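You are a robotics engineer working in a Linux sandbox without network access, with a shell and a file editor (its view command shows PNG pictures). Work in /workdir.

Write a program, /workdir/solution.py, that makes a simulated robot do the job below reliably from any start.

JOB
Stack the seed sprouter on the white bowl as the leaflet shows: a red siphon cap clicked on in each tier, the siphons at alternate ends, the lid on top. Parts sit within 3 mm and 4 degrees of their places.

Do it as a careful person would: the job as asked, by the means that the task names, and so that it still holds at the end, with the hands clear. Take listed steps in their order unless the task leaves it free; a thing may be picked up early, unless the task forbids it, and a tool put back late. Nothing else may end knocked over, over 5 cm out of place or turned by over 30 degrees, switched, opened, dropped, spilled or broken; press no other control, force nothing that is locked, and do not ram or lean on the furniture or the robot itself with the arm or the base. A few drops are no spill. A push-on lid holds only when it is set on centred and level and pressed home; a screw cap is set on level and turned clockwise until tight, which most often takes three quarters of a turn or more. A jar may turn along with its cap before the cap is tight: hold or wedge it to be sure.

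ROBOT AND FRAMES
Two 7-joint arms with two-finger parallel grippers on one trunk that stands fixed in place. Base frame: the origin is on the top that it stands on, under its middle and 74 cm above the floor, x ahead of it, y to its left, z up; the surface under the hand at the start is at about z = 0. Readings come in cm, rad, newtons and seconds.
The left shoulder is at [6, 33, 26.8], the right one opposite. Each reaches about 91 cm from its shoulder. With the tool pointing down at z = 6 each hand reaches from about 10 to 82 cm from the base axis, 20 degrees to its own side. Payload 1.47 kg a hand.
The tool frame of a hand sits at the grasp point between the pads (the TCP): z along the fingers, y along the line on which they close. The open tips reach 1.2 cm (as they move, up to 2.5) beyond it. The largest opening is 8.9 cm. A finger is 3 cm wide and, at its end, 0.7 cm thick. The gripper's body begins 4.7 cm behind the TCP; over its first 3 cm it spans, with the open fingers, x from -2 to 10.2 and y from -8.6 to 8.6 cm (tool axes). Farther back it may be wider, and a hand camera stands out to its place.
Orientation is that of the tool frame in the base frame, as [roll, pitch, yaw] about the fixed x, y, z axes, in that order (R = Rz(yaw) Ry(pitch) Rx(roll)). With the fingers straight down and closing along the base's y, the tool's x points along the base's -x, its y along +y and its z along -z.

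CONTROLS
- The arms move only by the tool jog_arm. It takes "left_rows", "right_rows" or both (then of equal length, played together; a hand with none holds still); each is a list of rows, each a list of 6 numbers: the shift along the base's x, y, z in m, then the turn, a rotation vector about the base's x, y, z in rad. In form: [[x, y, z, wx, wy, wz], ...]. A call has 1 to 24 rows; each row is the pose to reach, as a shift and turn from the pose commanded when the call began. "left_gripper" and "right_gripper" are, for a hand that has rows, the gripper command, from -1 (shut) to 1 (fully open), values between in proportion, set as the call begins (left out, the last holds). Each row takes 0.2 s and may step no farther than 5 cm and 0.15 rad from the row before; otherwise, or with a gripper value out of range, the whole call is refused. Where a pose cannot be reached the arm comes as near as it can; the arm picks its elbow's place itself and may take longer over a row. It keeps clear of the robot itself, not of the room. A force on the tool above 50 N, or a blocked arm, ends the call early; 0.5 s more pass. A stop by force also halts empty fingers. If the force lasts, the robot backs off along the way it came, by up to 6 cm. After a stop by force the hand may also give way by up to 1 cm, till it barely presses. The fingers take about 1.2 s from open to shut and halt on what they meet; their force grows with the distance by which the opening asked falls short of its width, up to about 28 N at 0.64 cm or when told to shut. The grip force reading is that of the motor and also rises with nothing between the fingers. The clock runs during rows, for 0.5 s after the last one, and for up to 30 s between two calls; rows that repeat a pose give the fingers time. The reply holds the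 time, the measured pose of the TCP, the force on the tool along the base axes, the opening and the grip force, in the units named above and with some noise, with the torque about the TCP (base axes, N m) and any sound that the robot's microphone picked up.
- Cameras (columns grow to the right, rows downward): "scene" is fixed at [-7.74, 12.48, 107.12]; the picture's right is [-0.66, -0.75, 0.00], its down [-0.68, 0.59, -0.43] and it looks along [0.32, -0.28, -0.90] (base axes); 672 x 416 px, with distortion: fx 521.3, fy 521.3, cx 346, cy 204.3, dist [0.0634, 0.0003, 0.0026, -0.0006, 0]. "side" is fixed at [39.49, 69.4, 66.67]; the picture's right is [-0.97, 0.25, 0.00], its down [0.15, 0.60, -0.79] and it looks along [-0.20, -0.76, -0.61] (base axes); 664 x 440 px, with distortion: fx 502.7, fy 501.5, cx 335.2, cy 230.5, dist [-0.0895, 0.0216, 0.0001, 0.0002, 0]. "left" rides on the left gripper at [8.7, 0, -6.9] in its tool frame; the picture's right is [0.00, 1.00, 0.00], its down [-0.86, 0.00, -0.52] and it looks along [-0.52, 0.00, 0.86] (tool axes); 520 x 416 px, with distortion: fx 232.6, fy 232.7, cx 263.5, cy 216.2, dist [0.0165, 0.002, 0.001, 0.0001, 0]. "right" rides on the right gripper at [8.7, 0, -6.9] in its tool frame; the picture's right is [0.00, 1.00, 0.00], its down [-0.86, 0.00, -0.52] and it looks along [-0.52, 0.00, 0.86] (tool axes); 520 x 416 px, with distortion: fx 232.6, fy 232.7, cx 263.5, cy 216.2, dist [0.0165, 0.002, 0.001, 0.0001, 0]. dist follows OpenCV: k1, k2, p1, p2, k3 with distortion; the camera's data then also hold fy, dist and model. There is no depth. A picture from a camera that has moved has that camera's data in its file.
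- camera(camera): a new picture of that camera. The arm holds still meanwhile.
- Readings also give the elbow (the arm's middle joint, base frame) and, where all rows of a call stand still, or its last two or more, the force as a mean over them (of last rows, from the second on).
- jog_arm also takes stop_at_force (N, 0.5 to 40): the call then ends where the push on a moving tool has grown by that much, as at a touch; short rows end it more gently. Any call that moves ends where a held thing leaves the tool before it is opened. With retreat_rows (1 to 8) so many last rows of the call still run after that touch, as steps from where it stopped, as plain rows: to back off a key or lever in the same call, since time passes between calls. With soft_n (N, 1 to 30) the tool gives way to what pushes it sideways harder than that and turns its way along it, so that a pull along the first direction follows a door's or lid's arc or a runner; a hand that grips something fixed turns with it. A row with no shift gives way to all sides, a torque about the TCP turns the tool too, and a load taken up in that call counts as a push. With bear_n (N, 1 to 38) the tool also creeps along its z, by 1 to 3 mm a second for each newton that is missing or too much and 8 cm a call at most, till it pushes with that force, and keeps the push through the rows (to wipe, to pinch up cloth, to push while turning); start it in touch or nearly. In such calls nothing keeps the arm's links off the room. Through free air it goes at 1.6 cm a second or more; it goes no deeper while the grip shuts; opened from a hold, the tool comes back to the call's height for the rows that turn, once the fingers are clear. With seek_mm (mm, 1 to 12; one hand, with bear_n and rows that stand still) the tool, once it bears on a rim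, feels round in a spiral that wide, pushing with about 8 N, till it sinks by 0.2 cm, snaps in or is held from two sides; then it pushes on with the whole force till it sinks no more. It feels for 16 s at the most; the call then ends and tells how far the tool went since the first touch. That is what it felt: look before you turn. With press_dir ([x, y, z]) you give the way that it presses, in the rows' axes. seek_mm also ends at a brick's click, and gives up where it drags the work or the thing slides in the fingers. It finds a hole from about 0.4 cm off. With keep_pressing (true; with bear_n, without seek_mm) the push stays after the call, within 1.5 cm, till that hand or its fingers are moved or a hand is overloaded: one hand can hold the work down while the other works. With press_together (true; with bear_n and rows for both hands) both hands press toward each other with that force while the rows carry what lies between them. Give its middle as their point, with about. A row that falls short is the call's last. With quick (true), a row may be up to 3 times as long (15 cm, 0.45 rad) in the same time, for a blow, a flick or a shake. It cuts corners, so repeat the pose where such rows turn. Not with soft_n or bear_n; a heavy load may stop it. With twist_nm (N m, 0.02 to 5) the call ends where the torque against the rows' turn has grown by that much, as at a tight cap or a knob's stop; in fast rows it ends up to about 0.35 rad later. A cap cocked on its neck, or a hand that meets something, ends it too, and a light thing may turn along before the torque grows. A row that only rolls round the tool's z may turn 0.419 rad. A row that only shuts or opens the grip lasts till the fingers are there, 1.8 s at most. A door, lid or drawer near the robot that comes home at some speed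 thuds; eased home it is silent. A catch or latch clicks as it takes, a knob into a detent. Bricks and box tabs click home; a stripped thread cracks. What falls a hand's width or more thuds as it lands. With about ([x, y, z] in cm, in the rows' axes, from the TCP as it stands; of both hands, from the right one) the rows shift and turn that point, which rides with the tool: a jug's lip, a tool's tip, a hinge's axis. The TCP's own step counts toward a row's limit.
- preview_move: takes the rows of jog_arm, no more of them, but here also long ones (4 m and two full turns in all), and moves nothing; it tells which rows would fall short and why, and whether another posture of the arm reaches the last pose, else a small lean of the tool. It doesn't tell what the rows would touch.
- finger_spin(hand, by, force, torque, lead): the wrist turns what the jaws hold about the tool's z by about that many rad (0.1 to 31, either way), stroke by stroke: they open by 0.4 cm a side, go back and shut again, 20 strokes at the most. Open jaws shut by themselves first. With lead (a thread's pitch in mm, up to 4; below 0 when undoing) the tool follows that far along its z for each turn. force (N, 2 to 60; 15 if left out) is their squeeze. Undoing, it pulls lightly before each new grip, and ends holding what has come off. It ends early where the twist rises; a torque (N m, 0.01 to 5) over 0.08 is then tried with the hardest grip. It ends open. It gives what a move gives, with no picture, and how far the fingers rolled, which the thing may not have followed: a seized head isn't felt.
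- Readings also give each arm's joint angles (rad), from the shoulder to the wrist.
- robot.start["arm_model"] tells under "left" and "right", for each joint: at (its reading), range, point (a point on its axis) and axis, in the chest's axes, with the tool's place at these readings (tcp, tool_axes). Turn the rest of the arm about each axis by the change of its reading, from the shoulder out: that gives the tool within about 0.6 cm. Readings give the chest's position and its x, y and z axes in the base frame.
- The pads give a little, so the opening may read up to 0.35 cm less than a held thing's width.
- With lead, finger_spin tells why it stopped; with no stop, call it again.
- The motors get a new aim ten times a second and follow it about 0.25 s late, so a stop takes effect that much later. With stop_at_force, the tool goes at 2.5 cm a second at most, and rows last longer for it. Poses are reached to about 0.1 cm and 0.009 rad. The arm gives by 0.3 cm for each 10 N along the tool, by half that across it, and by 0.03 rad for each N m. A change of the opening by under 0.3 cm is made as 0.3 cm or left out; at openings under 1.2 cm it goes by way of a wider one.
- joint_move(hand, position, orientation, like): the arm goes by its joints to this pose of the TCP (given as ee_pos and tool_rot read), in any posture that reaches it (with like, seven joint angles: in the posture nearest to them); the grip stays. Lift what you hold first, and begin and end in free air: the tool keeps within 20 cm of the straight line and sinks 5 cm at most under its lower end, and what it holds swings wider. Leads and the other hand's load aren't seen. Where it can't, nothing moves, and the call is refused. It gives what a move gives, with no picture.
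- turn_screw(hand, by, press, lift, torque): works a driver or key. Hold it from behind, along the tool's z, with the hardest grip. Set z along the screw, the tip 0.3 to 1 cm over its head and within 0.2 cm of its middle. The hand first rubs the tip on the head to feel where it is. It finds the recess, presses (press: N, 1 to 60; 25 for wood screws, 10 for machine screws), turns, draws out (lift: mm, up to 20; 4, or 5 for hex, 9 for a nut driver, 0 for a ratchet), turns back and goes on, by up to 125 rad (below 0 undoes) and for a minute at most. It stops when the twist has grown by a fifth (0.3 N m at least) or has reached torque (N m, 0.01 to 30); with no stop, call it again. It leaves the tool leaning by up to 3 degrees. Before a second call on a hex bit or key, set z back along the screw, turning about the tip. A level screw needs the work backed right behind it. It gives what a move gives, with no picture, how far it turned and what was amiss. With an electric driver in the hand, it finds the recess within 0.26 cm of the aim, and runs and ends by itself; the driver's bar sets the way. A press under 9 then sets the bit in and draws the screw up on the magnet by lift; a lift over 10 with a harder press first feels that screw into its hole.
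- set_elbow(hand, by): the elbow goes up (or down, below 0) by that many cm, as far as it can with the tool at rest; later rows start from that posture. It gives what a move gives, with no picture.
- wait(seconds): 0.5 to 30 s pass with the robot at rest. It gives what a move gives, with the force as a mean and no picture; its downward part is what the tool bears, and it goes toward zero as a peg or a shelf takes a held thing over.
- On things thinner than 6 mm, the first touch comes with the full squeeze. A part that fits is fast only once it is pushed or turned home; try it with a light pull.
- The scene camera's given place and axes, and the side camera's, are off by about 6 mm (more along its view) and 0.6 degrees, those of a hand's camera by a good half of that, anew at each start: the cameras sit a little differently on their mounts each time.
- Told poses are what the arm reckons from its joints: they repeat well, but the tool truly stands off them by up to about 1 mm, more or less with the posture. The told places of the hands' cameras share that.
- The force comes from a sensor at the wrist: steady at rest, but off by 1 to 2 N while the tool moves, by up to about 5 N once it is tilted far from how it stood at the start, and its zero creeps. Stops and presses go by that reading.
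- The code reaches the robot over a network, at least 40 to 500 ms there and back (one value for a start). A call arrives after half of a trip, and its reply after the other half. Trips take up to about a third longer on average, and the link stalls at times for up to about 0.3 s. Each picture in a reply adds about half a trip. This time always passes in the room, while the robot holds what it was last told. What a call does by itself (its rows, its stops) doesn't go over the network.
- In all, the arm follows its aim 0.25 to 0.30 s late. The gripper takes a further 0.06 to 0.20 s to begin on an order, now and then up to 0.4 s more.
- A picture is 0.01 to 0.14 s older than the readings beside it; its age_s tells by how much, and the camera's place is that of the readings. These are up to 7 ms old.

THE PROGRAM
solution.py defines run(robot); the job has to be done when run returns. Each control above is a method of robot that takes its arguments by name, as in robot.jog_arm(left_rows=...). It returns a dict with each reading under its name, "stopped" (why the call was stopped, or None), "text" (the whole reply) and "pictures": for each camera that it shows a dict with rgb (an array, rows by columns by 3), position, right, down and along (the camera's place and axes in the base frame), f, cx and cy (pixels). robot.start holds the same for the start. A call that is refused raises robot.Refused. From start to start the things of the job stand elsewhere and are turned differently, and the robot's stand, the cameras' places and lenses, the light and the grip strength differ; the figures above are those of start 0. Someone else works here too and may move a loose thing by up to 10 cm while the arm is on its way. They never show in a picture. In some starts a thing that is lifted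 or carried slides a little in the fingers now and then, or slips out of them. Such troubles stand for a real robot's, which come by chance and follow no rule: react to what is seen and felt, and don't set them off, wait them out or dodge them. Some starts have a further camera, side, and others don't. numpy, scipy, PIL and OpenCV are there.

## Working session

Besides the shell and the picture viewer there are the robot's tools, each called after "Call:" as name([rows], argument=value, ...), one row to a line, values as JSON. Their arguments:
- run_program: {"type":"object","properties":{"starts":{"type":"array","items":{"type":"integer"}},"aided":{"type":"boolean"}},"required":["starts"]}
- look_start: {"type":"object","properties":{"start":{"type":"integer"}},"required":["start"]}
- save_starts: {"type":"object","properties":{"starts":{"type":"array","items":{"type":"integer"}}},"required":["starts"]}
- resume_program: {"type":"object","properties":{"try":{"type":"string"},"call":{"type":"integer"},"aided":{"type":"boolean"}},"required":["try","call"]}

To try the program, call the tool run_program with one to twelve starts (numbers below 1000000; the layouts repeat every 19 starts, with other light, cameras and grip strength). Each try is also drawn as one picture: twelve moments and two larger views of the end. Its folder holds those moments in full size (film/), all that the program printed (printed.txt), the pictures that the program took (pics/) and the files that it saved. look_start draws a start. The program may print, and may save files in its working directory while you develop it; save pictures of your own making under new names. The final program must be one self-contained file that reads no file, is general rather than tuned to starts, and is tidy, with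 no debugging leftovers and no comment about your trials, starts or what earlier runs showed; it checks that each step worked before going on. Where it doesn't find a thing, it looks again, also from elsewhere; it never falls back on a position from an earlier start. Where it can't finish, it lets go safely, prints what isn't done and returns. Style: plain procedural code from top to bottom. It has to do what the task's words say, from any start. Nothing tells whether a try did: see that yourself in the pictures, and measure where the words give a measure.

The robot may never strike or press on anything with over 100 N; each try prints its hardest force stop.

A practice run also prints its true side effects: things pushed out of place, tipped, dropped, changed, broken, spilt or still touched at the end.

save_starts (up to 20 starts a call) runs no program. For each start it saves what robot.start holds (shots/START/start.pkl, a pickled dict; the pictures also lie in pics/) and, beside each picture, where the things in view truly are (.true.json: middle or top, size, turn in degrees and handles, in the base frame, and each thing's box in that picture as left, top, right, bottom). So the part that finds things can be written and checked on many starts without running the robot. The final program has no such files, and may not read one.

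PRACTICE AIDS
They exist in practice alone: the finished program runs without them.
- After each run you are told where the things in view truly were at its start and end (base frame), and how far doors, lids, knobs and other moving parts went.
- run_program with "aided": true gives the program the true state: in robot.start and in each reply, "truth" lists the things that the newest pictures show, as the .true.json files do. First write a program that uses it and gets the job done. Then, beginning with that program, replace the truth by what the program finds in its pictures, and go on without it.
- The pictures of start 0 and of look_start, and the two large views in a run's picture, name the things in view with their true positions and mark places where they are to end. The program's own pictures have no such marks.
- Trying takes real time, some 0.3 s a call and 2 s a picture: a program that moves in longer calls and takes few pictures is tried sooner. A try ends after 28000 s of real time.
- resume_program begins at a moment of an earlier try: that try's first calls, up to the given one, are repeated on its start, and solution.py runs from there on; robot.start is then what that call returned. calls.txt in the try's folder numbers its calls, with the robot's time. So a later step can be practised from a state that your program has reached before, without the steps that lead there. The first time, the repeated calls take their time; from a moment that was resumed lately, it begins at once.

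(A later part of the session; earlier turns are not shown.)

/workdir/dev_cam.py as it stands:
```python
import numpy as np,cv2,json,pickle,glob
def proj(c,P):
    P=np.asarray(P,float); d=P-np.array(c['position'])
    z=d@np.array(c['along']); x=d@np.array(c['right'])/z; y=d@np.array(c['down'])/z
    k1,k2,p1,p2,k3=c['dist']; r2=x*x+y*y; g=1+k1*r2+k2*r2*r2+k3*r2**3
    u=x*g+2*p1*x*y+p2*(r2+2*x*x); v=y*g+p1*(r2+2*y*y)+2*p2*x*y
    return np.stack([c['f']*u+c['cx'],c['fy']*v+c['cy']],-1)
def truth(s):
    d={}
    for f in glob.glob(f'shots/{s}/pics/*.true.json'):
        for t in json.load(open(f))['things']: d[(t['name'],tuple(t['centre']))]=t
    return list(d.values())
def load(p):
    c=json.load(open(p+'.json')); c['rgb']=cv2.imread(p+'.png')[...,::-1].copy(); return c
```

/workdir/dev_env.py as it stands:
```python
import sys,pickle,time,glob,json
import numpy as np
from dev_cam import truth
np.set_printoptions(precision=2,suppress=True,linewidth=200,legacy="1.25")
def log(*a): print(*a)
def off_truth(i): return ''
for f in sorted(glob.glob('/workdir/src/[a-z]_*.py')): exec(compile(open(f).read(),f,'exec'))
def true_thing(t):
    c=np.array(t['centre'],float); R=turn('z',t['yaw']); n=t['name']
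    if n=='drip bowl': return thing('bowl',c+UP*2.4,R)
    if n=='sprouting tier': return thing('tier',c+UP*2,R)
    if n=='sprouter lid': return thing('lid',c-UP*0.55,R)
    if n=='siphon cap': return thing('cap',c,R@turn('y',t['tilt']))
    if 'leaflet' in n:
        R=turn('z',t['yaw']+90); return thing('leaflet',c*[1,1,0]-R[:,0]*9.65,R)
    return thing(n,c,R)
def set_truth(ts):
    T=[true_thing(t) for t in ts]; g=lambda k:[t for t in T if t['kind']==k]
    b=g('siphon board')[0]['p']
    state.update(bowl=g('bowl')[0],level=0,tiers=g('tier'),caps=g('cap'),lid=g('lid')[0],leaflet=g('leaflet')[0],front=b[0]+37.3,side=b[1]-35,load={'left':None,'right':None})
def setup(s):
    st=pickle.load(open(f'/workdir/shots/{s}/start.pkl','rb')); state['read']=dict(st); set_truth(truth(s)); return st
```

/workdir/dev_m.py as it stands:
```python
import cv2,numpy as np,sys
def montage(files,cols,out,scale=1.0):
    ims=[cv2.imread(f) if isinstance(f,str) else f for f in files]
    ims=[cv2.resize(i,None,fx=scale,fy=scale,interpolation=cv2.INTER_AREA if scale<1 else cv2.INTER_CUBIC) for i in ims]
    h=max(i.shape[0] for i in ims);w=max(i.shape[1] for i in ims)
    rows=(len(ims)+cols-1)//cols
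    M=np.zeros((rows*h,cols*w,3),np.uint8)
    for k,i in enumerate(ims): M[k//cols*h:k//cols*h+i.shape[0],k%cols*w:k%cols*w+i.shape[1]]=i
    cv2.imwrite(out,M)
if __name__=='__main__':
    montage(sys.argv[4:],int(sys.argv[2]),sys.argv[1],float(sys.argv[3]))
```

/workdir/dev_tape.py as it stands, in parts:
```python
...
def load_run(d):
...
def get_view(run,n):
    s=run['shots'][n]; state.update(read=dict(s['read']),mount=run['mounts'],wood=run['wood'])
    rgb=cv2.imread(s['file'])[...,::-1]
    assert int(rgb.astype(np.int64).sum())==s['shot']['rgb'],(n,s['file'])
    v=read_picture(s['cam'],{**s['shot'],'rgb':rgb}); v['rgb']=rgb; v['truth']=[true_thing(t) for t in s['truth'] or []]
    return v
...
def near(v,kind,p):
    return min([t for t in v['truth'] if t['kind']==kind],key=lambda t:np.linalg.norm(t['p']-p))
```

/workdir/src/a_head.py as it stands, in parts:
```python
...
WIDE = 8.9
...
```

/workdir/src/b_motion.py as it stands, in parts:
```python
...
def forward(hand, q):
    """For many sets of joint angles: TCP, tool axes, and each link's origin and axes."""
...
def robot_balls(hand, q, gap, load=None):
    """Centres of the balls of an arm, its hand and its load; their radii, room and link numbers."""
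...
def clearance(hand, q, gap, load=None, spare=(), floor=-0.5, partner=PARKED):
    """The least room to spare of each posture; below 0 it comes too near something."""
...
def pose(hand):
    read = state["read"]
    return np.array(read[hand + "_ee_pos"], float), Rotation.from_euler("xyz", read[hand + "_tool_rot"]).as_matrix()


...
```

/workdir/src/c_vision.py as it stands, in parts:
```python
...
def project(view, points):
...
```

```bash
cd /workdir && sed -n 21,215p runs/014_start5/printed.txt | cut -c1-170
```

```text
[47 66s]    dot side 1 facing 0.49 0.81
[47 66s] dot -4.0
[47 66s] STEP stack_tier 0 level 0
[52 75s]    tier [ 39.95 -12.7    4.72] 0.05 tilt 0.11 shift [-0.45 -0.4  -0.18] found 1.0 0.03 ERR [ 0.05  0.1  -0.18] yaw 0 tilt 0
[52 75s]    spigot 4.7
[52 75s]   grip ('right', 0.38860604866214365, array([-0.  , -4.86,  0.45]), array([ 0.43, -0.13, -0.  ,  2.56, -0.  ,  0.72,  0.43]))
[56 80s]    tier [ 39.93 -12.68   4.74] 0.08 tilt 0.15 shift [-0.02  0.02  0.02] found 1.0 0.03 ERR [ 0.02  0.11 -0.16] yaw 0 tilt 0
[61 88s]    lowered [ 0.    0.01 -0.02] [-0.1  0.1  0. ] False
[62 90s]    shut 0.29 [-0.4  0.1  0.1] [-0.02 -4.86  0.43]
[67 97s]    in hand [-0.08 -4.98  0.48] shift [-0.07 -0.12  0.05] turn [ 0.06  0.05 -0.01] found 0.96 0.09 ERR [ 0.1   0.07 -0.23] yaw -0 tilt 0
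[67 97s]    stack [36.85  4.96  4.74] -72.63 shift [ 0.06  0.18 -0.09] found 1.0 0.03 tilt 0.4 ERR [ 0.04  0.07 -0.06] yaw 0 tilt 0
[73 103s]    in hand [-0.1  -4.97  0.44] shift [-0.02  0.01 -0.04] turn [ 0.27  0.02 -0.06] found 1.0 0.09 ERR [ 0.07  0.12 -0.2 ] yaw 0 tilt 0
[77 109s]    lowered [0.02 0.1  0.25] [-0.4  0.   0.4] True
[77 109s]   nest -0.15 [0.02, -0.05, 0.0]
[82 114s]   on stack tier [-0.08  0.01 -0.06] yaw 0.16 tilt 0.19 found 0.99 0.05 ERR [ 0.03  0.04 -0.12] yaw -0 tilt 0
[82 114s] STEP fit_siphon 0 level 1
[88 120s]    cap fits [(0, 0.9, 0.33, -0.41), (90, 0.43, 0.53, -0.02)]
[88 120s]    cap [ 27.79 -13.34   2.02] [0. 0. 1.] found 0.9 0.08 ERR [0.09 0.06 0.02] yaw 0 tilt 0
[88 120s]    end 1 facing 1.0 ratio 0.93
[88 120s]    end 1 facing 0.79 ratio 1.18
[88 120s]   cap plan ('right', 0.45, None, None, array([0. , 0. , 2.3]), array([ 0.,  0., -1.]), array([ 0.73, -0.38, -0.  ,  2.83, -0.  ,  0.69,  1.52]))
[92 124s]    cap from hover [0.01 0.03 0.  ] found 0.83 ERR [0.1  0.09 0.02] yaw 0 tilt 0
[94 130s]    lowered [0.04 0.   0.05] [-0.4  0.1 -0.1] False
[95 132s]    shut 1.67 [-0.3  0.  -0.1] [-0.04  0.    2.34]
[100 138s]    in hand [-0.86 -0.04  4.29] shift [-0.83 -0.04  1.96] turn [  0.07 -36.74   0.03] found 0.78 0.27 ERR [-0.18  0.78 -1.93] yaw 0 tilt 0
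[100 138s]    stack [36.84  5.02  8.05] -72.44 shift [ 0.   -0.02 -0.03] found 0.98 0.02 tilt 0.08 ERR [ 0.04  0.03 -0.15] yaw -0 tilt 0
[103 140s]    in hand [ 0.5  -0.14  1.85] shift [ 1.36 -0.1  -2.44] turn [ 0.02 17.9  -0.01] found 0.9 0.3 ERR [ 0.18 -0.1   0.76] yaw 0 tilt 37
[103 140s]    stack [36.88  5.02  8.06] -72.63 shift [ 0.04 -0.    0.01] found 1.0 0.05 tilt 0.01 ERR [ 0.08  0.02 -0.14] yaw -1 tilt 0
[106 143s]    in hand [ 0.5  -0.13  1.87] shift [0.   0.01 0.02] turn [-0.01 -0.29  0.  ] found 0.55 0.12 ERR [ 0.24 -0.24  0.66] yaw 0 tilt 19
[106 143s]    stack [36.84  5.    8.09] -72.47 shift [-0.04 -0.02  0.03] found 1.0 0.03 tilt 0.22 ERR [ 0.03  0.01 -0.11] yaw -0 tilt 0
[112 148s]    in hand [ 0.48 -0.13  1.87] shift [-0.02 -0.   -0.01] turn [ 0.   -0.26 -0.  ] found 0.5 0.12 ERR [ 0.2  -0.32  0.64] yaw 0 tilt 19
[126 170s] survey ('lid', array([ 42.4, -30.7,   1.8]), 0.97) ('tier', array([45.2, 39.7,  4.9]), 0.85) ('tier', array([34. , 24.9,  4.9]), 0.84) ('tier', array([ 42. , -
[130 175s]    stack [36.79  5.02  8.04] -72.36 shift [-0.04  0.02 -0.05] found 0.93 0.03 tilt 0.04 ERR [-0.    0.02 -0.16] yaw -0 tilt 0
[130 175s] STEP fit_siphon 1 level 1
[136 181s]    cap fits [(1, 0.96, 0.32, -0.46), (90, 0.54, 0.54, -0.92)]
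[136 181s]    cap [ 39.93 -12.91   1.86] [0. 0. 1.] found 0.96 0.06 ERR [ 0.03  0.09 -0.14] yaw 0 tilt 0
[136 181s]    end 1 facing 1.0 ratio 1.12
[136 181s]    end 1 facing 0.79 ratio 1.09
[136 181s]   cap plan ('right', 0.64, None, None, array([0. , 0. , 2.3]), array([ 0.,  0., -1.]), array([ 0.53, -0.03, -0.  ,  2.5 , -0.  ,  0.68,  0.53]))
[140 185s]    cap from hover [ 0.02  0.   -0.01] found 1.0 ERR [ 0.04  0.09 -0.14] yaw 0 tilt 0
[145 193s]    lowered [0.02 0.04 0.04] [-0.3 -0.2 -0.2] False
[146 195s]    shut 1.67 [-0.5  0.   0. ] [-0.02  0.    2.32]
[151 201s]    in hand [0.01 0.04 2.35] shift [0.02 0.04 0.02] turn [-0.01  0.21 -0.  ] found 0.85 0.1 ERR [ 0.02 -0.01 -0.22] yaw 0 tilt 0
[151 201s]    stack [36.81  5.01  8.04] -72.37 shift [ 0.01 -0.02 -0.  ] found 1.0 0.02 tilt 0.02 ERR [ 0.01  0.01 -0.16] yaw -0 tilt 0
[157 207s]    in hand [-0.    0.05  2.35] shift [-0.01  0.    0.01] turn [-0.   -0.23 -0.  ] found 0.85 0.11 ERR [ 0.08 -0.02 -0.13] yaw 0 tilt 0
[163 215s]    lowered [-0.05 -0.02  0.43] [-0.6  0.1  0.3] True
[163 215s]   cap touch [-0.05 -0.02  0.13] [-0.6  0.1  0.3]
[169 222s]    stack [36.79  4.98  8.04] -72.54 shift [-0.02 -0.02 -0.  ] found 1.0 0.02 tilt 0.57 ERR [ 0.01  0.09 -0.16] yaw 0 tilt 0
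[174 228s]    lowered [-0.02  0.06  0.81] [-0.4  0.2  0.1] True
[175 229s]    press [38.27  0.47  9.76] [-1.  -0.5  3.3] 
[176 230s]    press [38.27  0.45  9.75] [-1.6 -1.9  7.2] 
[177 231s]    press [38.3   0.45  9.74] [-3.5 -2.2 10.9] 
[178 232s]    press [38.3   0.45  9.73] [-3.4 -2.5 14. ] 
[179 233s]    press [38.3   0.45  9.72] [-3.3 -3.  17.2] 
[180 234s]    press [38.3   0.45  9.71] [-2.8 -3.  20.1] 
[181 235s]    press [38.29  0.44  9.7 ] [-2.3 -1.8 21.2] 
[182 235s]    HEARD ['heard: snap'] snap
[182 236s]    press [38.25  0.43  9.61] [-3.9 -3.1 23.9] snap
[186 242s]    stack [36.73  4.92  8.08] -72.56 shift [-0.06 -0.07  0.04] found 0.97 0.03 tilt 0.04 ERR [ 0.03  0.12 -0.12] yaw 0 tilt 0
[186 242s]   cap in tier [ 4.84 -0.09 -1.8 ] 2.07
[186 242s] STEP stack_tier 0 level 1
[191 251s]    tier [33.84 24.94  4.92] 169.29 tilt 0.23 shift [-0.16  0.04  0.02] found 0.99 0.03 ERR [ 0.04 -0.06  0.02] yaw 0 tilt 0
[191 251s]    spigot 4.02
[191 251s]   grip ('left', 0.7423637945585231, array([-0.  , -4.86,  0.45]), array([ 0.44, -0.41, -0.  ,  2.8 ,  0.  ,  0.74,  0.25]))
[195 257s]    tier [33.89 24.94  4.94] 169.26 tilt 0.34 shift [ 0.05 -0.01  0.02] found 0.96 0.03 ERR [ 0.1  -0.07  0.04] yaw 0 tilt 0
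[198 264s]    lowered [-0.01 -0.01 -0.  ] [-0.3 -0.2 -0.2] False
[199 266s]    shut 0.29 [-0.2 -0.4 -0.2] [ 0.   -4.86  0.44]
[204 271s]    in hand [ 0.04 -4.84  0.49] shift [0.04 0.02 0.05] turn [ 0.04 -0.21 -0.02] found 0.81 0.1 ERR [ 0.05 -0.14  0.1 ] yaw 1 tilt 0
[204 271s]    stack [36.75  4.7   8.28] -72.55 shift [ 0.02 -0.22  0.2 ] found 1.0 0.03 tilt 0.06 ERR [ 0.05 -0.1   0.08] yaw 0 tilt 0
[210 277s]    in hand [ 0.04 -4.84  0.53] shift [0.   0.   0.04] turn [ 0.15 -0.18 -0.15] found 0.88 0.09 ERR [ 0.07 -0.09  0.07] yaw 0 tilt 0
[215 284s]    lowered [ 0.03 -0.06  0.31] [-0.5 -0.1  0.2] True
[215 284s]   nest -0.09 [0.0, -0.09, 0.01]
[220 289s]   on stack tier [-0.04  0.02  0.03] yaw -0.34 tilt 0.34 found 1.0 0.05 ERR [ 0.06 -0.14  0.11] yaw 0 tilt 0
[220 289s] STEP fit_siphon 0 level 2
[226 296s]    cap fits [(23, 0.39, 0.69, 0.07), (90, 0.89, 0.32, -0.46)]
[226 296s]    cap [ 31.07 -20.36   1.71] [-0.69  0.72  0.  ] found 0.89 0.06 ERR [ 0.07 -0.16  0.01] yaw 0 tilt 90
[229 301s]    cap fits [(3, 0.42, 0.75, 2.05), (90, 0.94, 0.35, -0.56)]
[229 301s]    cap [ 31.03 -20.34   1.78] [-0.69  0.72  0.  ] found 0.94 0.04 ERR [ 0.03 -0.14  0.08] yaw 0 tilt 90
[229 301s]    end -1 facing 0.52 ratio 0.36
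[229 301s]   cap plan ('right', 2.69, True, 60, array([-0.1 , -0.  ,  2.65]), array([ 0.87, -0.  , -0.5 ]), array([ 0.77, -0.38,  0.08,  2.88, -0.7 ,  0.82, -0.96]))
[237 313s]    cap from hover [ 0.15  0.01 -0.32] found 1.0 ERR [ 0.18 -0.13 -0.25] yaw 0 tilt 90
[242 322s]    lowered [ 0.04 -0.    0.1 ] [-0.5  0.5  0. ] True
[244 324s]    shut 1.67 [-0.8  0.3 -0.3] [ 0.02 -0.    2.81]
[251 339s]    lowered [-0.06  0.    0.65] [-1.  -0.7  1. ] True
[251 339s]   set down 0.05 1.67
[261 350s]    cap fits [(6, 0.82, 0.37, -0.26), (90, 0.53, 0.68, -1.32)]
[261 350s]    cap [34.16 24.84  1.73] [0. 0. 1.] found 0.82 0.05 ERR [ 0.06 -0.06 -0.27] yaw 0 tilt 0
[261 350s]    end 1 facing 1.0 ratio 1.14
[261 350s]    end 1 facing 0.8 ratio 1.01
[261 350s]   cap plan ('right', 0.71, None, None, array([0. , 0. , 2.3]), array([ 0.,  0., -1.]), array([ 1.12,  0.72,  0.  ,  1.38, -0.  ,  1.03, -0.19]))
[264 353s]    cap from hover [-0.04 -0.01 -0.  ] found 0.98 ERR [ 0.02 -0.07 -0.27] yaw 0 tilt 0
[266 359s]    lowered [ 0.04 -0.05 -0.03] [-0.5  0.3 -0.3] False
[267 360s]    shut 1.67 [-0.5  0.3  0. ] [ 0.04 -0.    2.28]
[272 366s]    in hand [0.03 0.07 2.28] shift [-0.02  0.07  0.  ] turn [-0.   -0.24 -0.  ] found 0.9 0.1 ERR [ 0.04 -0.02 -0.23] yaw 0 tilt 0
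[272 366s]    stack [36.77  4.82 11.44] 107.05 shift [ 0.03  0.16 -0.27] found 1.0 0.02 tilt 0.07 ERR [ 0.08  0.02 -0.16] yaw 0 tilt 0
[278 373s]    in hand [0.   0.06 2.28] shift [-0.02 -0.02  0.  ] turn [ 0.01 -0.35 -0.  ] found 0.9 0.1 ERR [ 0.05 -0.04 -0.34] yaw 0 tilt 1
[284 382s]    lowered [ 0.   -0.03  0.33] [-0.6 -0.1  0.3] True
[284 382s]   cap touch [ 0.   -0.03  0.03] [-0.6 -0.1  0.3]
[290 390s]    stack [36.71  4.93 11.44] 107.02 shift [-0.06  0.11 -0.01] found 1.0 0.02 tilt 0.03 ERR [ 0.02  0.03 -0.16] yaw 0 tilt 0
[295 397s]    lowered [-0.    0.04  0.81] [-0.7  0.2  0.1] True
[296 398s]    press [35.32  9.59 13.16] [-0.4  0.3  2.9] 
[297 399s]    press [35.32  9.62 13.15] [-1.  -0.7  5.9] 
[298 400s]    press [35.34  9.63 13.14] [-2.4 -1.2  9.2] 
[299 401s]    press [35.38  9.67 13.09] [-3.3 -2.6 12.6] 
[300 402s]    press [35.39  9.68 13.08] [-2.8 -2.9 15.4] 
[301 403s]    press [35.38  9.66 13.08] [-2.6 -1.5 16.3] 
[302 403s]    HEARD ['heard: snap'] snap
[302 404s]    press [35.34  9.63 13.02] [-2.3 -2.  18.1] snap
[306 410s]    stack [36.68  4.83 11.42] 107.33 shift [-0.03 -0.1  -0.02] found 1.0 0.03 tilt 0.06 ERR [-0.02  0.13 -0.18] yaw 0 tilt 0
[306 410s]   cap in tier [ 4.86 -0.   -1.8 ] 2.13
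[306 410s] STEP stack_tier 0 level 2
[311 418s]    tier [44.79 39.52  4.94] 170.35 tilt 0.09 shift [-0.41 -0.18  0.04] found 0.97 0.03 ERR [ 0.09 -0.08  0.04] yaw 0 tilt 0
[311 418s]    spigot 5.12
[311 418s]   grip ('left', 0.8134065945434804, array([-0.  , -4.86,  0.45]), array([-0.05, -0.11,  0.  ,  2.53,  0.  ,  0.72, -0.22]))
[314 422s]    tier [44.75 39.52  4.93] 170.31 tilt 0.14 shift [-0.04 -0.   -0.  ] found 0.95 0.03 ERR [ 0.06 -0.08  0.03] yaw 0 tilt 0
[316 428s]    lowered [ 0.01  0.02 -0.  ] [-0.6  0.  -0.3] False
[317 429s]    shut 0.29 [-0.4 -0.1 -0.2] [ 0.01 -4.86  0.44]
[323 438s]    in hand [-0.08 -4.89  0.48] shift [-0.09 -0.03  0.03] turn [-0.04 -0.04  0.04] found 0.79 0.1 ERR [ 0.05 -0.09 -0.01] yaw 0 tilt 0
[323 438s]    stack [36.69  4.68 11.65] 107.43 shift [ 0.01 -0.15  0.23] found 1.0 0.03 tilt 0.04 ERR [-0.01 -0.02  0.05] yaw 0 tilt 0
[329 445s]    in hand [-0.11 -4.89  0.5 ] shift [-0.03  0.01  0.03] turn [0.47 0.08 0.03] found 0.99 0.09 ERR [ 0.03 -0.13 -0.02] yaw 0 tilt 0
[334 451s]    lowered [ 0.06 -0.03  0.3 ] [-0.2 -0.2  0.3] True
[334 451s]   nest -0.1 [0.02, 0.0, -0.01]
[339 456s]   on stack tier [ 0.04 -0.01  0.01] yaw 0.15 tilt 0.2 found 0.95 0.04 ERR [-0.   -0.16  0.06] yaw -0 tilt 0
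[339 456s] STEP fit_siphon 0 level 3
[345 464s]    cap fits [(0, 0.4, 0.68, -0.01), (90, 0.91, 0.33, -0.53)]
[345 464s]    cap [ 22.17 -29.8    0.95] [ 0.84 -0.55  0.  ] found 0.91 0.05 ERR [ 0.07 -0.1   0.15] yaw 0 tilt 90
[349 470s]    cap fits [(4, 0.47, 0.73, 1.5), (90, 0.94, 0.32, -0.56)]
[349 470s]    cap [ 22.15 -29.79   0.92] [ 0.84 -0.54  0.  ] found 0.94 0.04 ERR [ 0.05 -0.09  0.12] yaw 0 tilt 90
[349 470s]    end -1 facing 0.53 ratio 0.66
[353 479s]    cap fits [(0, 0.63, 0.57, 2.81), (90, 0.97, 0.28, -0.65)]
[353 479s]    cap [ 22.14 -29.78   0.92] [ 0.83 -0.55  0.  ] found 0.97 0.03 ERR [ 0.04 -0.08  0.12] yaw 0 tilt 90
[353 479s]    end -1 facing 0.52 ratio 0.67
[353 479s]    end 1 facing 0.53 ratio 0.78
[356 482s]    cap fits [(0, 0.56, 0.61, 2.25), (90, 0.96, 0.25, -0.66)]
[356 482s]    cap [ 22.14 -29.78   0.9 ] [ 0.83 -0.55  0.  ] found 0.96 0.03 ERR [ 0.04 -0.08  0.1 ] yaw 0 tilt 90
[356 482s]    end -1 facing 0.52 ratio 0.72
[356 482s]    end 1 facing 0.53 ratio 0.78
[359 487s]    cap fits [(28, 0.55, 0.56, -0.66), (90, 0.93, 0.29, -0.69)]
[359 487s]    cap [ 22.15 -29.78   0.92] [ 0.83 -0.56  0.  ] found 0.93 0.04 ERR [ 0.05 -0.08  0.12] yaw 0 tilt 90
[359 487s]    end 1 facing 0.53 ratio 0.77
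[363 494s]    cap fits [(0, 0.4, 0.55, 0.28), (90, 0.95, 0.31, -0.64)]
[363 494s]    cap [ 22.15 -29.78   0.91] [ 0.83 -0.55  0.  ] found 0.95 0.03 ERR [ 0.05 -0.08  0.11] yaw 0 tilt 90
[363 494s]    end -1 facing 0.52 ratio 0.64
[372 507s] survey ('lid', array([ 42.4, -30.7,   1.8]), 0.97) ('tier', array([ 42. , -30.7,   4.9]), 0.62) ('tier', array([36.8,  5.7,  4.9]), 0.51) ('tier', array([  6. 
[376 513s]    stack [36.78  4.84 14.84] -72.52 shift [-1.32  5.6  -0.22] found 0.93 0.03 tilt 0.05 ERR [ 0.08  0.04 -0.16] yaw -1 tilt 0
[376 513s] STEP fit_siphon 1 level 3
[382 522s]    cap fits [(29, 0.58, 0.51, 0.06), (90, 0.92, 0.35, -0.63), (36, 0.68, 0.66, -0.37)]
[382 522s]    cap [ 22.18 -29.61   0.8 ] [ 0.83 -0.56  0.  ] found 0.92 0.07 ERR [0.08 0.09 0.  ] yaw 0 tilt 90
[382 522s]    end 1 facing 0.41 ratio 0.8
[385 525s]    cap fits [(35, 0.67, 0.64, -0.4), (90, 0.93, 0.34, -0.68), (36, 0.65, 0.63, -0.49)]
[385 525s]    cap [ 22.19 -29.6    0.84] [ 0.83 -0.56  0.  ] found 0.93 0.05 ERR [0.09 0.1  0.04] yaw 0 tilt 90
[385 525s]    end 1 facing 0.41 ratio 0.81
[385 525s]    end 1 facing 0.49 ratio 0.74
[388 530s]    cap fits [(37, 0.58, 0.64, -0.05), (90, 0.94, 0.32, -0.69)]
[388 530s]    cap [ 22.17 -29.57   0.8 ] [ 0.83 -0.55  0.  ] found 0.94 0.04 ERR [ 0.07  0.13 -0.  ] yaw 0 tilt 90
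[388 530s]    end 1 facing 0.41 ratio 0.79
[388 530s]    end 1 facing 0.48 ratio 0.73
[389 530s] REFUSED right [ 0.18 -1.11  0.41  3.03  0.24  1.25 -1.29] [-0.11 -1.06 -0.02  3.03  0.06  1.36 -2.76]
[395 538s] survey ('lid', array([ 42.4, -30.7,   1.8]), 0.97) ('tier', array([ 42. , -30.7,   4.9]), 0.62) ('tier', array([36.8,  6.1,  4.9]), 0.5) ('tier', array([  6. ,
[399 543s]    stack [36.76  4.85 14.83] -72.52 shift [-1.42  5.41 -0.01] found 0.93 0.03 tilt 0.12 ERR [ 0.06  0.05 -0.17] yaw -1 tilt 0
[399 543s] STEP fit_siphon 2 level 3
[405 552s]    cap fits [(0, 0.38, 0.7, -0.01), (90, 0.92, 0.35, -0.65), (35, 0.69, 0.63, -0.43)]
[405 552s]    cap [ 22.19 -29.61   0.8 ] [ 0.84 -0.55  0.  ] found 0.92 0.07 ERR [ 0.09  0.09 -0.  ] yaw 0 tilt 90
[405 552s]    end 1 facing 0.41 ratio 0.71
[408 556s]    cap fits [(35, 0.65, 0.62, -0.33), (90, 0.9, 0.36, -0.66), (34, 0.65, 0.63, -0.39)]
[408 556s]    cap [ 22.2  -29.61   0.83] [ 0.83 -0.56  0.  ] found 0.9 0.05 ERR [0.1  0.09 0.03] yaw 0 tilt 90
[408 556s]    end 1 facing 0.41 ratio 0.74
[408 556s]    end 1 facing 0.48 ratio 0.72
[411 560s]    cap fits [(37, 0.56, 0.6, -0.02), (90, 0.92, 0.34, -0.65)]
[411 560s]    cap [ 22.18 -29.58   0.79] [ 0.83 -0.56  0.  ] found 0.92 0.04 ERR [ 0.08  0.12 -0.01] yaw 0 tilt 90
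[411 560s]    end 1 facing 0.41 ratio 0.7
[411 560s]    end 1 facing 0.48 ratio 0.73
[412 560s] REFUSED right [ 0.18 -1.11  0.41  3.03  0.25  1.25 -1.29] [-0.11 -1.06 -0.02  3.03  0.06  1.36 -2.76]
[418 568s] survey ('lid', array([ 42.4, -30.7,   1.8]), 0.97) ('tier', array([ 42. , -30.7,   4.9]), 0.61) ('tier', array([36.8,  6.1,  4.9]), 0.5) ('tier', array([  6. ,
[422 573s]    stack [36.76  4.84 14.81] -72.52 shift [-1.39  5.39 -0.01] found 0.93 0.03 tilt 0.04 ERR [ 0.07  0.04 -0.19] yaw -1 tilt 0
[422 573s] STEP fit_siphon 3 level 3
[428 582s]    cap fits [(37, 0.69, 0.67, -0.64), (90, 0.86, 0.38, -0.73), (38, 0.64, 0.6, -0.51)]
[428 582s]    cap [ 22.17 -29.61   0.79] [ 0.83 -0.55  0.  ] found 0.86 0.07 ERR [ 0.07  0.09 -0.01] yaw 0 tilt 90
[428 582s]    end 1 facing 0.41 ratio 0.85
[431 585s]    cap fits [(35, 0.64, 0.61, -0.57), (90, 0.88, 0.41, -0.73), (36, 0.62, 0.62, -0.54)]
[431 585s]    cap [ 22.18 -29.61   0.84] [ 0.83 -0.56  0.  ] found 0.88 0.05 ERR [0.08 0.09 0.04] yaw 0 tilt 90
[431 585s]    end 1 facing 0.41 ratio 0.86
[431 585s]    end 1 facing 0.49 ratio 0.74
[434 590s]    cap fits [(39, 0.53, 0.68, -0.34), (90, 0.93, 0.33, -0.69)]
[434 590s]    cap [ 22.16 -29.57   0.79] [ 0.83 -0.56  0.  ] found 0.93 0.04 ERR [ 0.06  0.13 -0.01] yaw 0 tilt 90
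[434 590s]    end 1 facing 0.41 ratio 0.84
[434 590s]    end 1 facing 0.49 ratio 0.74
[435 590s] REFUSED right [ 0.18 -1.11  0.41  3.03  0.25  1.25 -1.29] [-0.11 -1.06 -0.02  3.03  0.06  1.36 -2.76]
[441 597s] survey ('lid', array([ 42.4, -30.7,   1.8]), 0.97) ('tier', array([ 42. , -30.7,   4.9]), 0.63) ('tier', array([36.8,  5.7,  4.9]), 0.5) ('tier', array([  6. ,
[445 602s]    stack [36.76  4.83 14.82] -72.48 shift [-1.41  5.39  0.01] found 0.93 0.03 tilt 0.04 ERR [ 0.06  0.03 -0.18] yaw -0 tilt 0
[445 602s] STEP fit_siphon 4 level 3
[451 612s]    cap fits [(21, 0.56, 0.54, 0.01), (90, 0.91, 0.37, -0.67), (35, 0.74, 0.57, -0.67)]
[451 612s]    cap [ 22.19 -29.59   0.77] [ 0.84 -0.54  0.  ] found 0.91 0.07 ERR [ 0.09  0.11 -0.03] yaw 0 tilt 90
[451 612s]    end 1 facing 0.42 ratio 0.74
[454 615s]    cap fits [(33, 0.65, 0.64, -0.56), (90, 0.88, 0.38, -0.66), (33, 0.65, 0.63, -0.57)]
```

```bash
cd /workdir && cat > dev_x.py <<'E'
from dev_tape import *
from dev_m import montage
run=load_run('014'); ims=[]
print([r for _,_,r in run['tape'] if isinstance(r,str)][0])
def crop(v,p,r=32,S=6,gain=1.5):
    u=project(v,p).round().astype(int); im=np.pad(v['rgb'],((r,r),(r,r),(0,0)))[u[1]:u[1]+2*r,u[0]:u[0]+2*r,::-1]
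    return cv2.resize(np.clip(im*gain,0,255).astype(np.uint8),None,fx=S,fy=S,interpolation=cv2.INTER_CUBIC)
for n in (100,103,151,157,226,229,345,349,353,356,382,385):
    v=get_view(run,n); h=v['name']; t=near(v,'cap',pose(h)[0] if n<200 else np.array([31,-20,2] if n<300 else [22,-30,1]))
    ims.append(crop(v,t['p'],*((40,4.8) if n<200 else (24,8))))
montage(ims,4,'v/x.png')
E
python dev_x.py
```

```text
it found no way there; nothing moved
```

View /workdir/v/x.png

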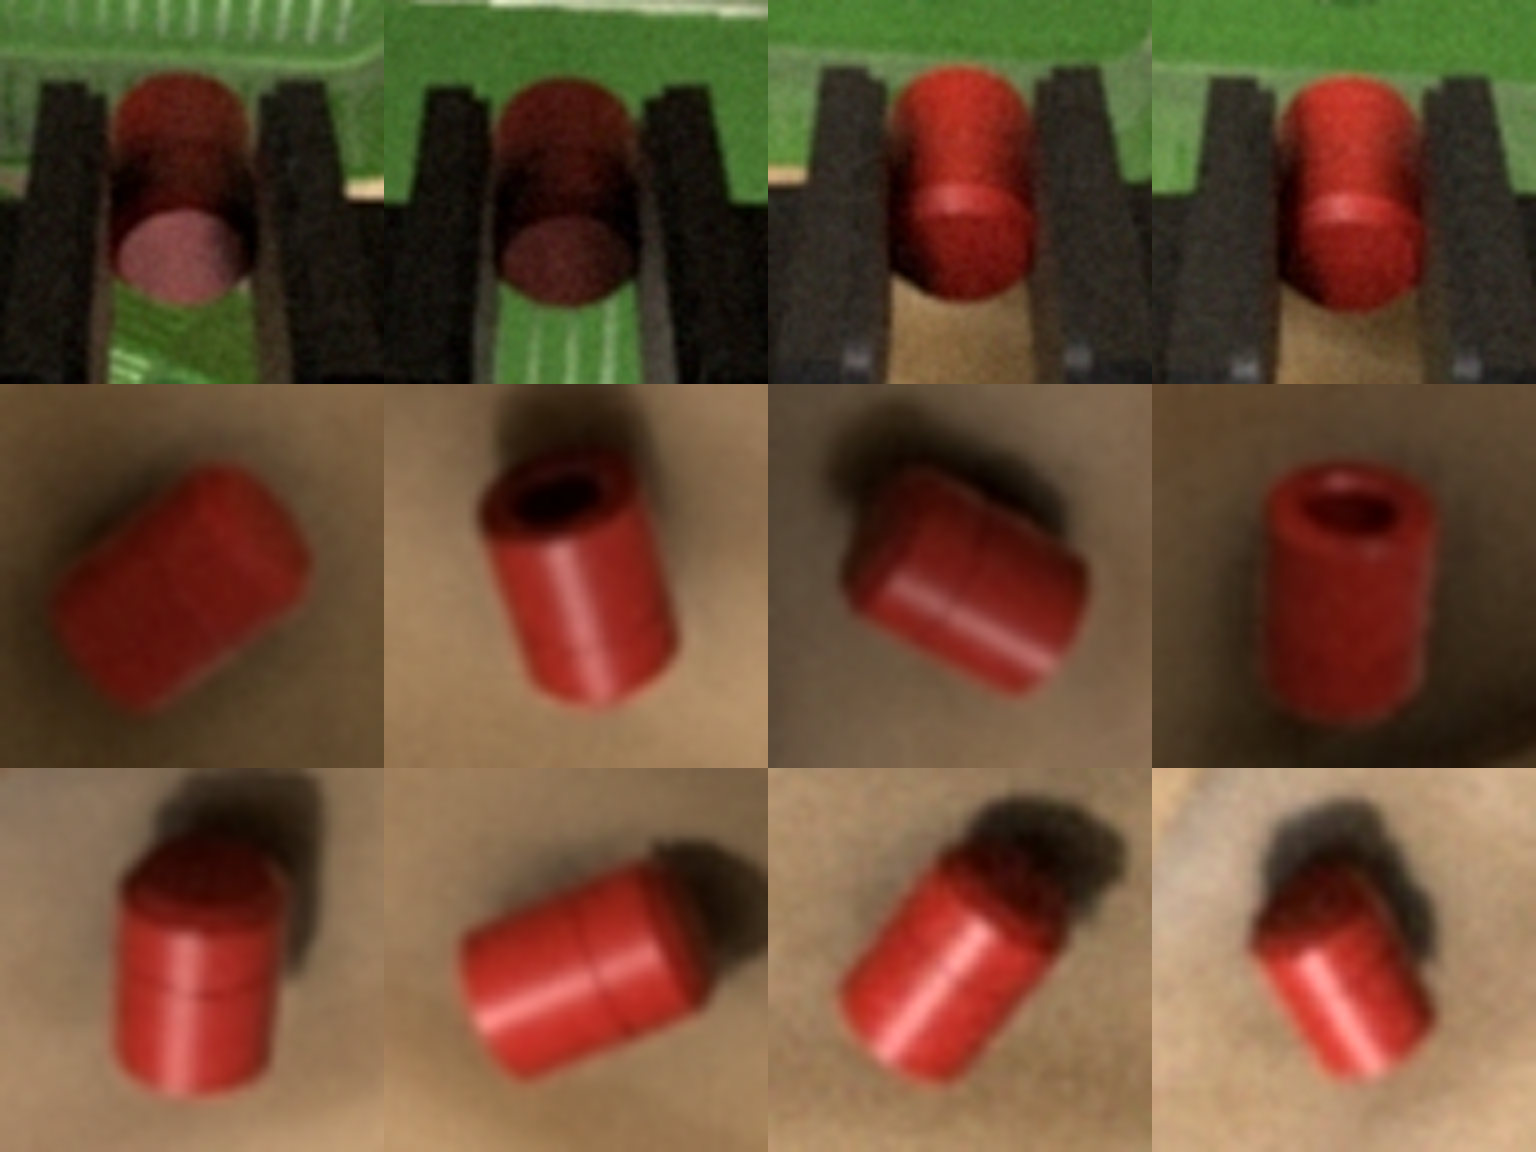

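```bash
cd /workdir && cat dev_set.py | head -50; cat > dev_x.py <<'E'
from dev_tape import *
run=load_run('014'); setup(5)
for q in ([-0.11,-1.06,-0.02,3.03,0.06,1.36,-2.76],[0.18,-1.11,0.41,3.04,0.25,1.25,-1.29]):
    q=np.array([q]); C,r,room,links=robot_balls('right',q,WIDE); C=C[0]
    print(forward('right',q)[0],forward('right',q)[2][0,5],clearance('right',q,WIDE))
    G=cdist(C,C)-r[:,None]-r
    for a,b in ((1,4),(1,7),(3,5),(4,7)):
        m=(links<=a)[:,None]&(links>=b) if a==1 else ((links==a)|(links==2)&(a==3))[:,None]&(links>=b)
        g=np.where(m,G,99); i,j=np.unravel_index(g.argmin(),g.shape); print(a,b,round(g.min(),1),links[i],links[j],C[i],C[j])
E
python dev_x.py
```

```text
import re,glob
from dev_cam import load
def dataset(d):
    fs=[f[:-4] for f in sorted(glob.glob(d+'/pics/*.png')) if '/000_' not in f and 'scene' not in f]
    tags=[re.match(r'\[\d+ \d+s\] PIC (\w+) ([a-z ]+)',l) for l in open(d+'/printed.txt')]
    tags=[(m[1],m[2].strip()) for m in tags if m]
    assert len(tags)==len(fs),(len(tags),len(fs))
    return [(h,t,f) for (h,t),f in zip(tags,fs)]
[[ 20.52 -33.16  13.91]] [ 17.47 -34.6   39.53] [1.22]
1 4 1.7 1 7 [  6.82 -25.55  26.8 ] [ 14.06 -29.46  23.91]
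1 7 1.7 1 7 [  6.82 -25.55  26.8 ] [ 14.06 -29.46  23.91]
3 5 11.9 3 5 [ -1.07 -32.51  47.4 ] [ 17.47 -34.6   39.53]
4 7 4.8 4 7 [ 16.47 -41.51  39.02] [ 23.42 -34.77  30.07]
[[ 21.96 -26.19  13.7 ]] [ 14.93 -24.72  38.53] [4.11]
1 4 4.6 1 4 [ -5.92 -27.55  32.14] [  1.28 -27.82  43.91]
1 7 5.6 0 7 [  6.  -33.   20.8] [ 14.72 -25.42  18.63]
3 5 11.9 3 5 [ -3.5 -28.9  45.8] [ 14.93 -24.72  38.53]
4 7 4.8 4 7 [ 16.82 -31.39  39.45] [ 22.15 -23.86  30.03]
```

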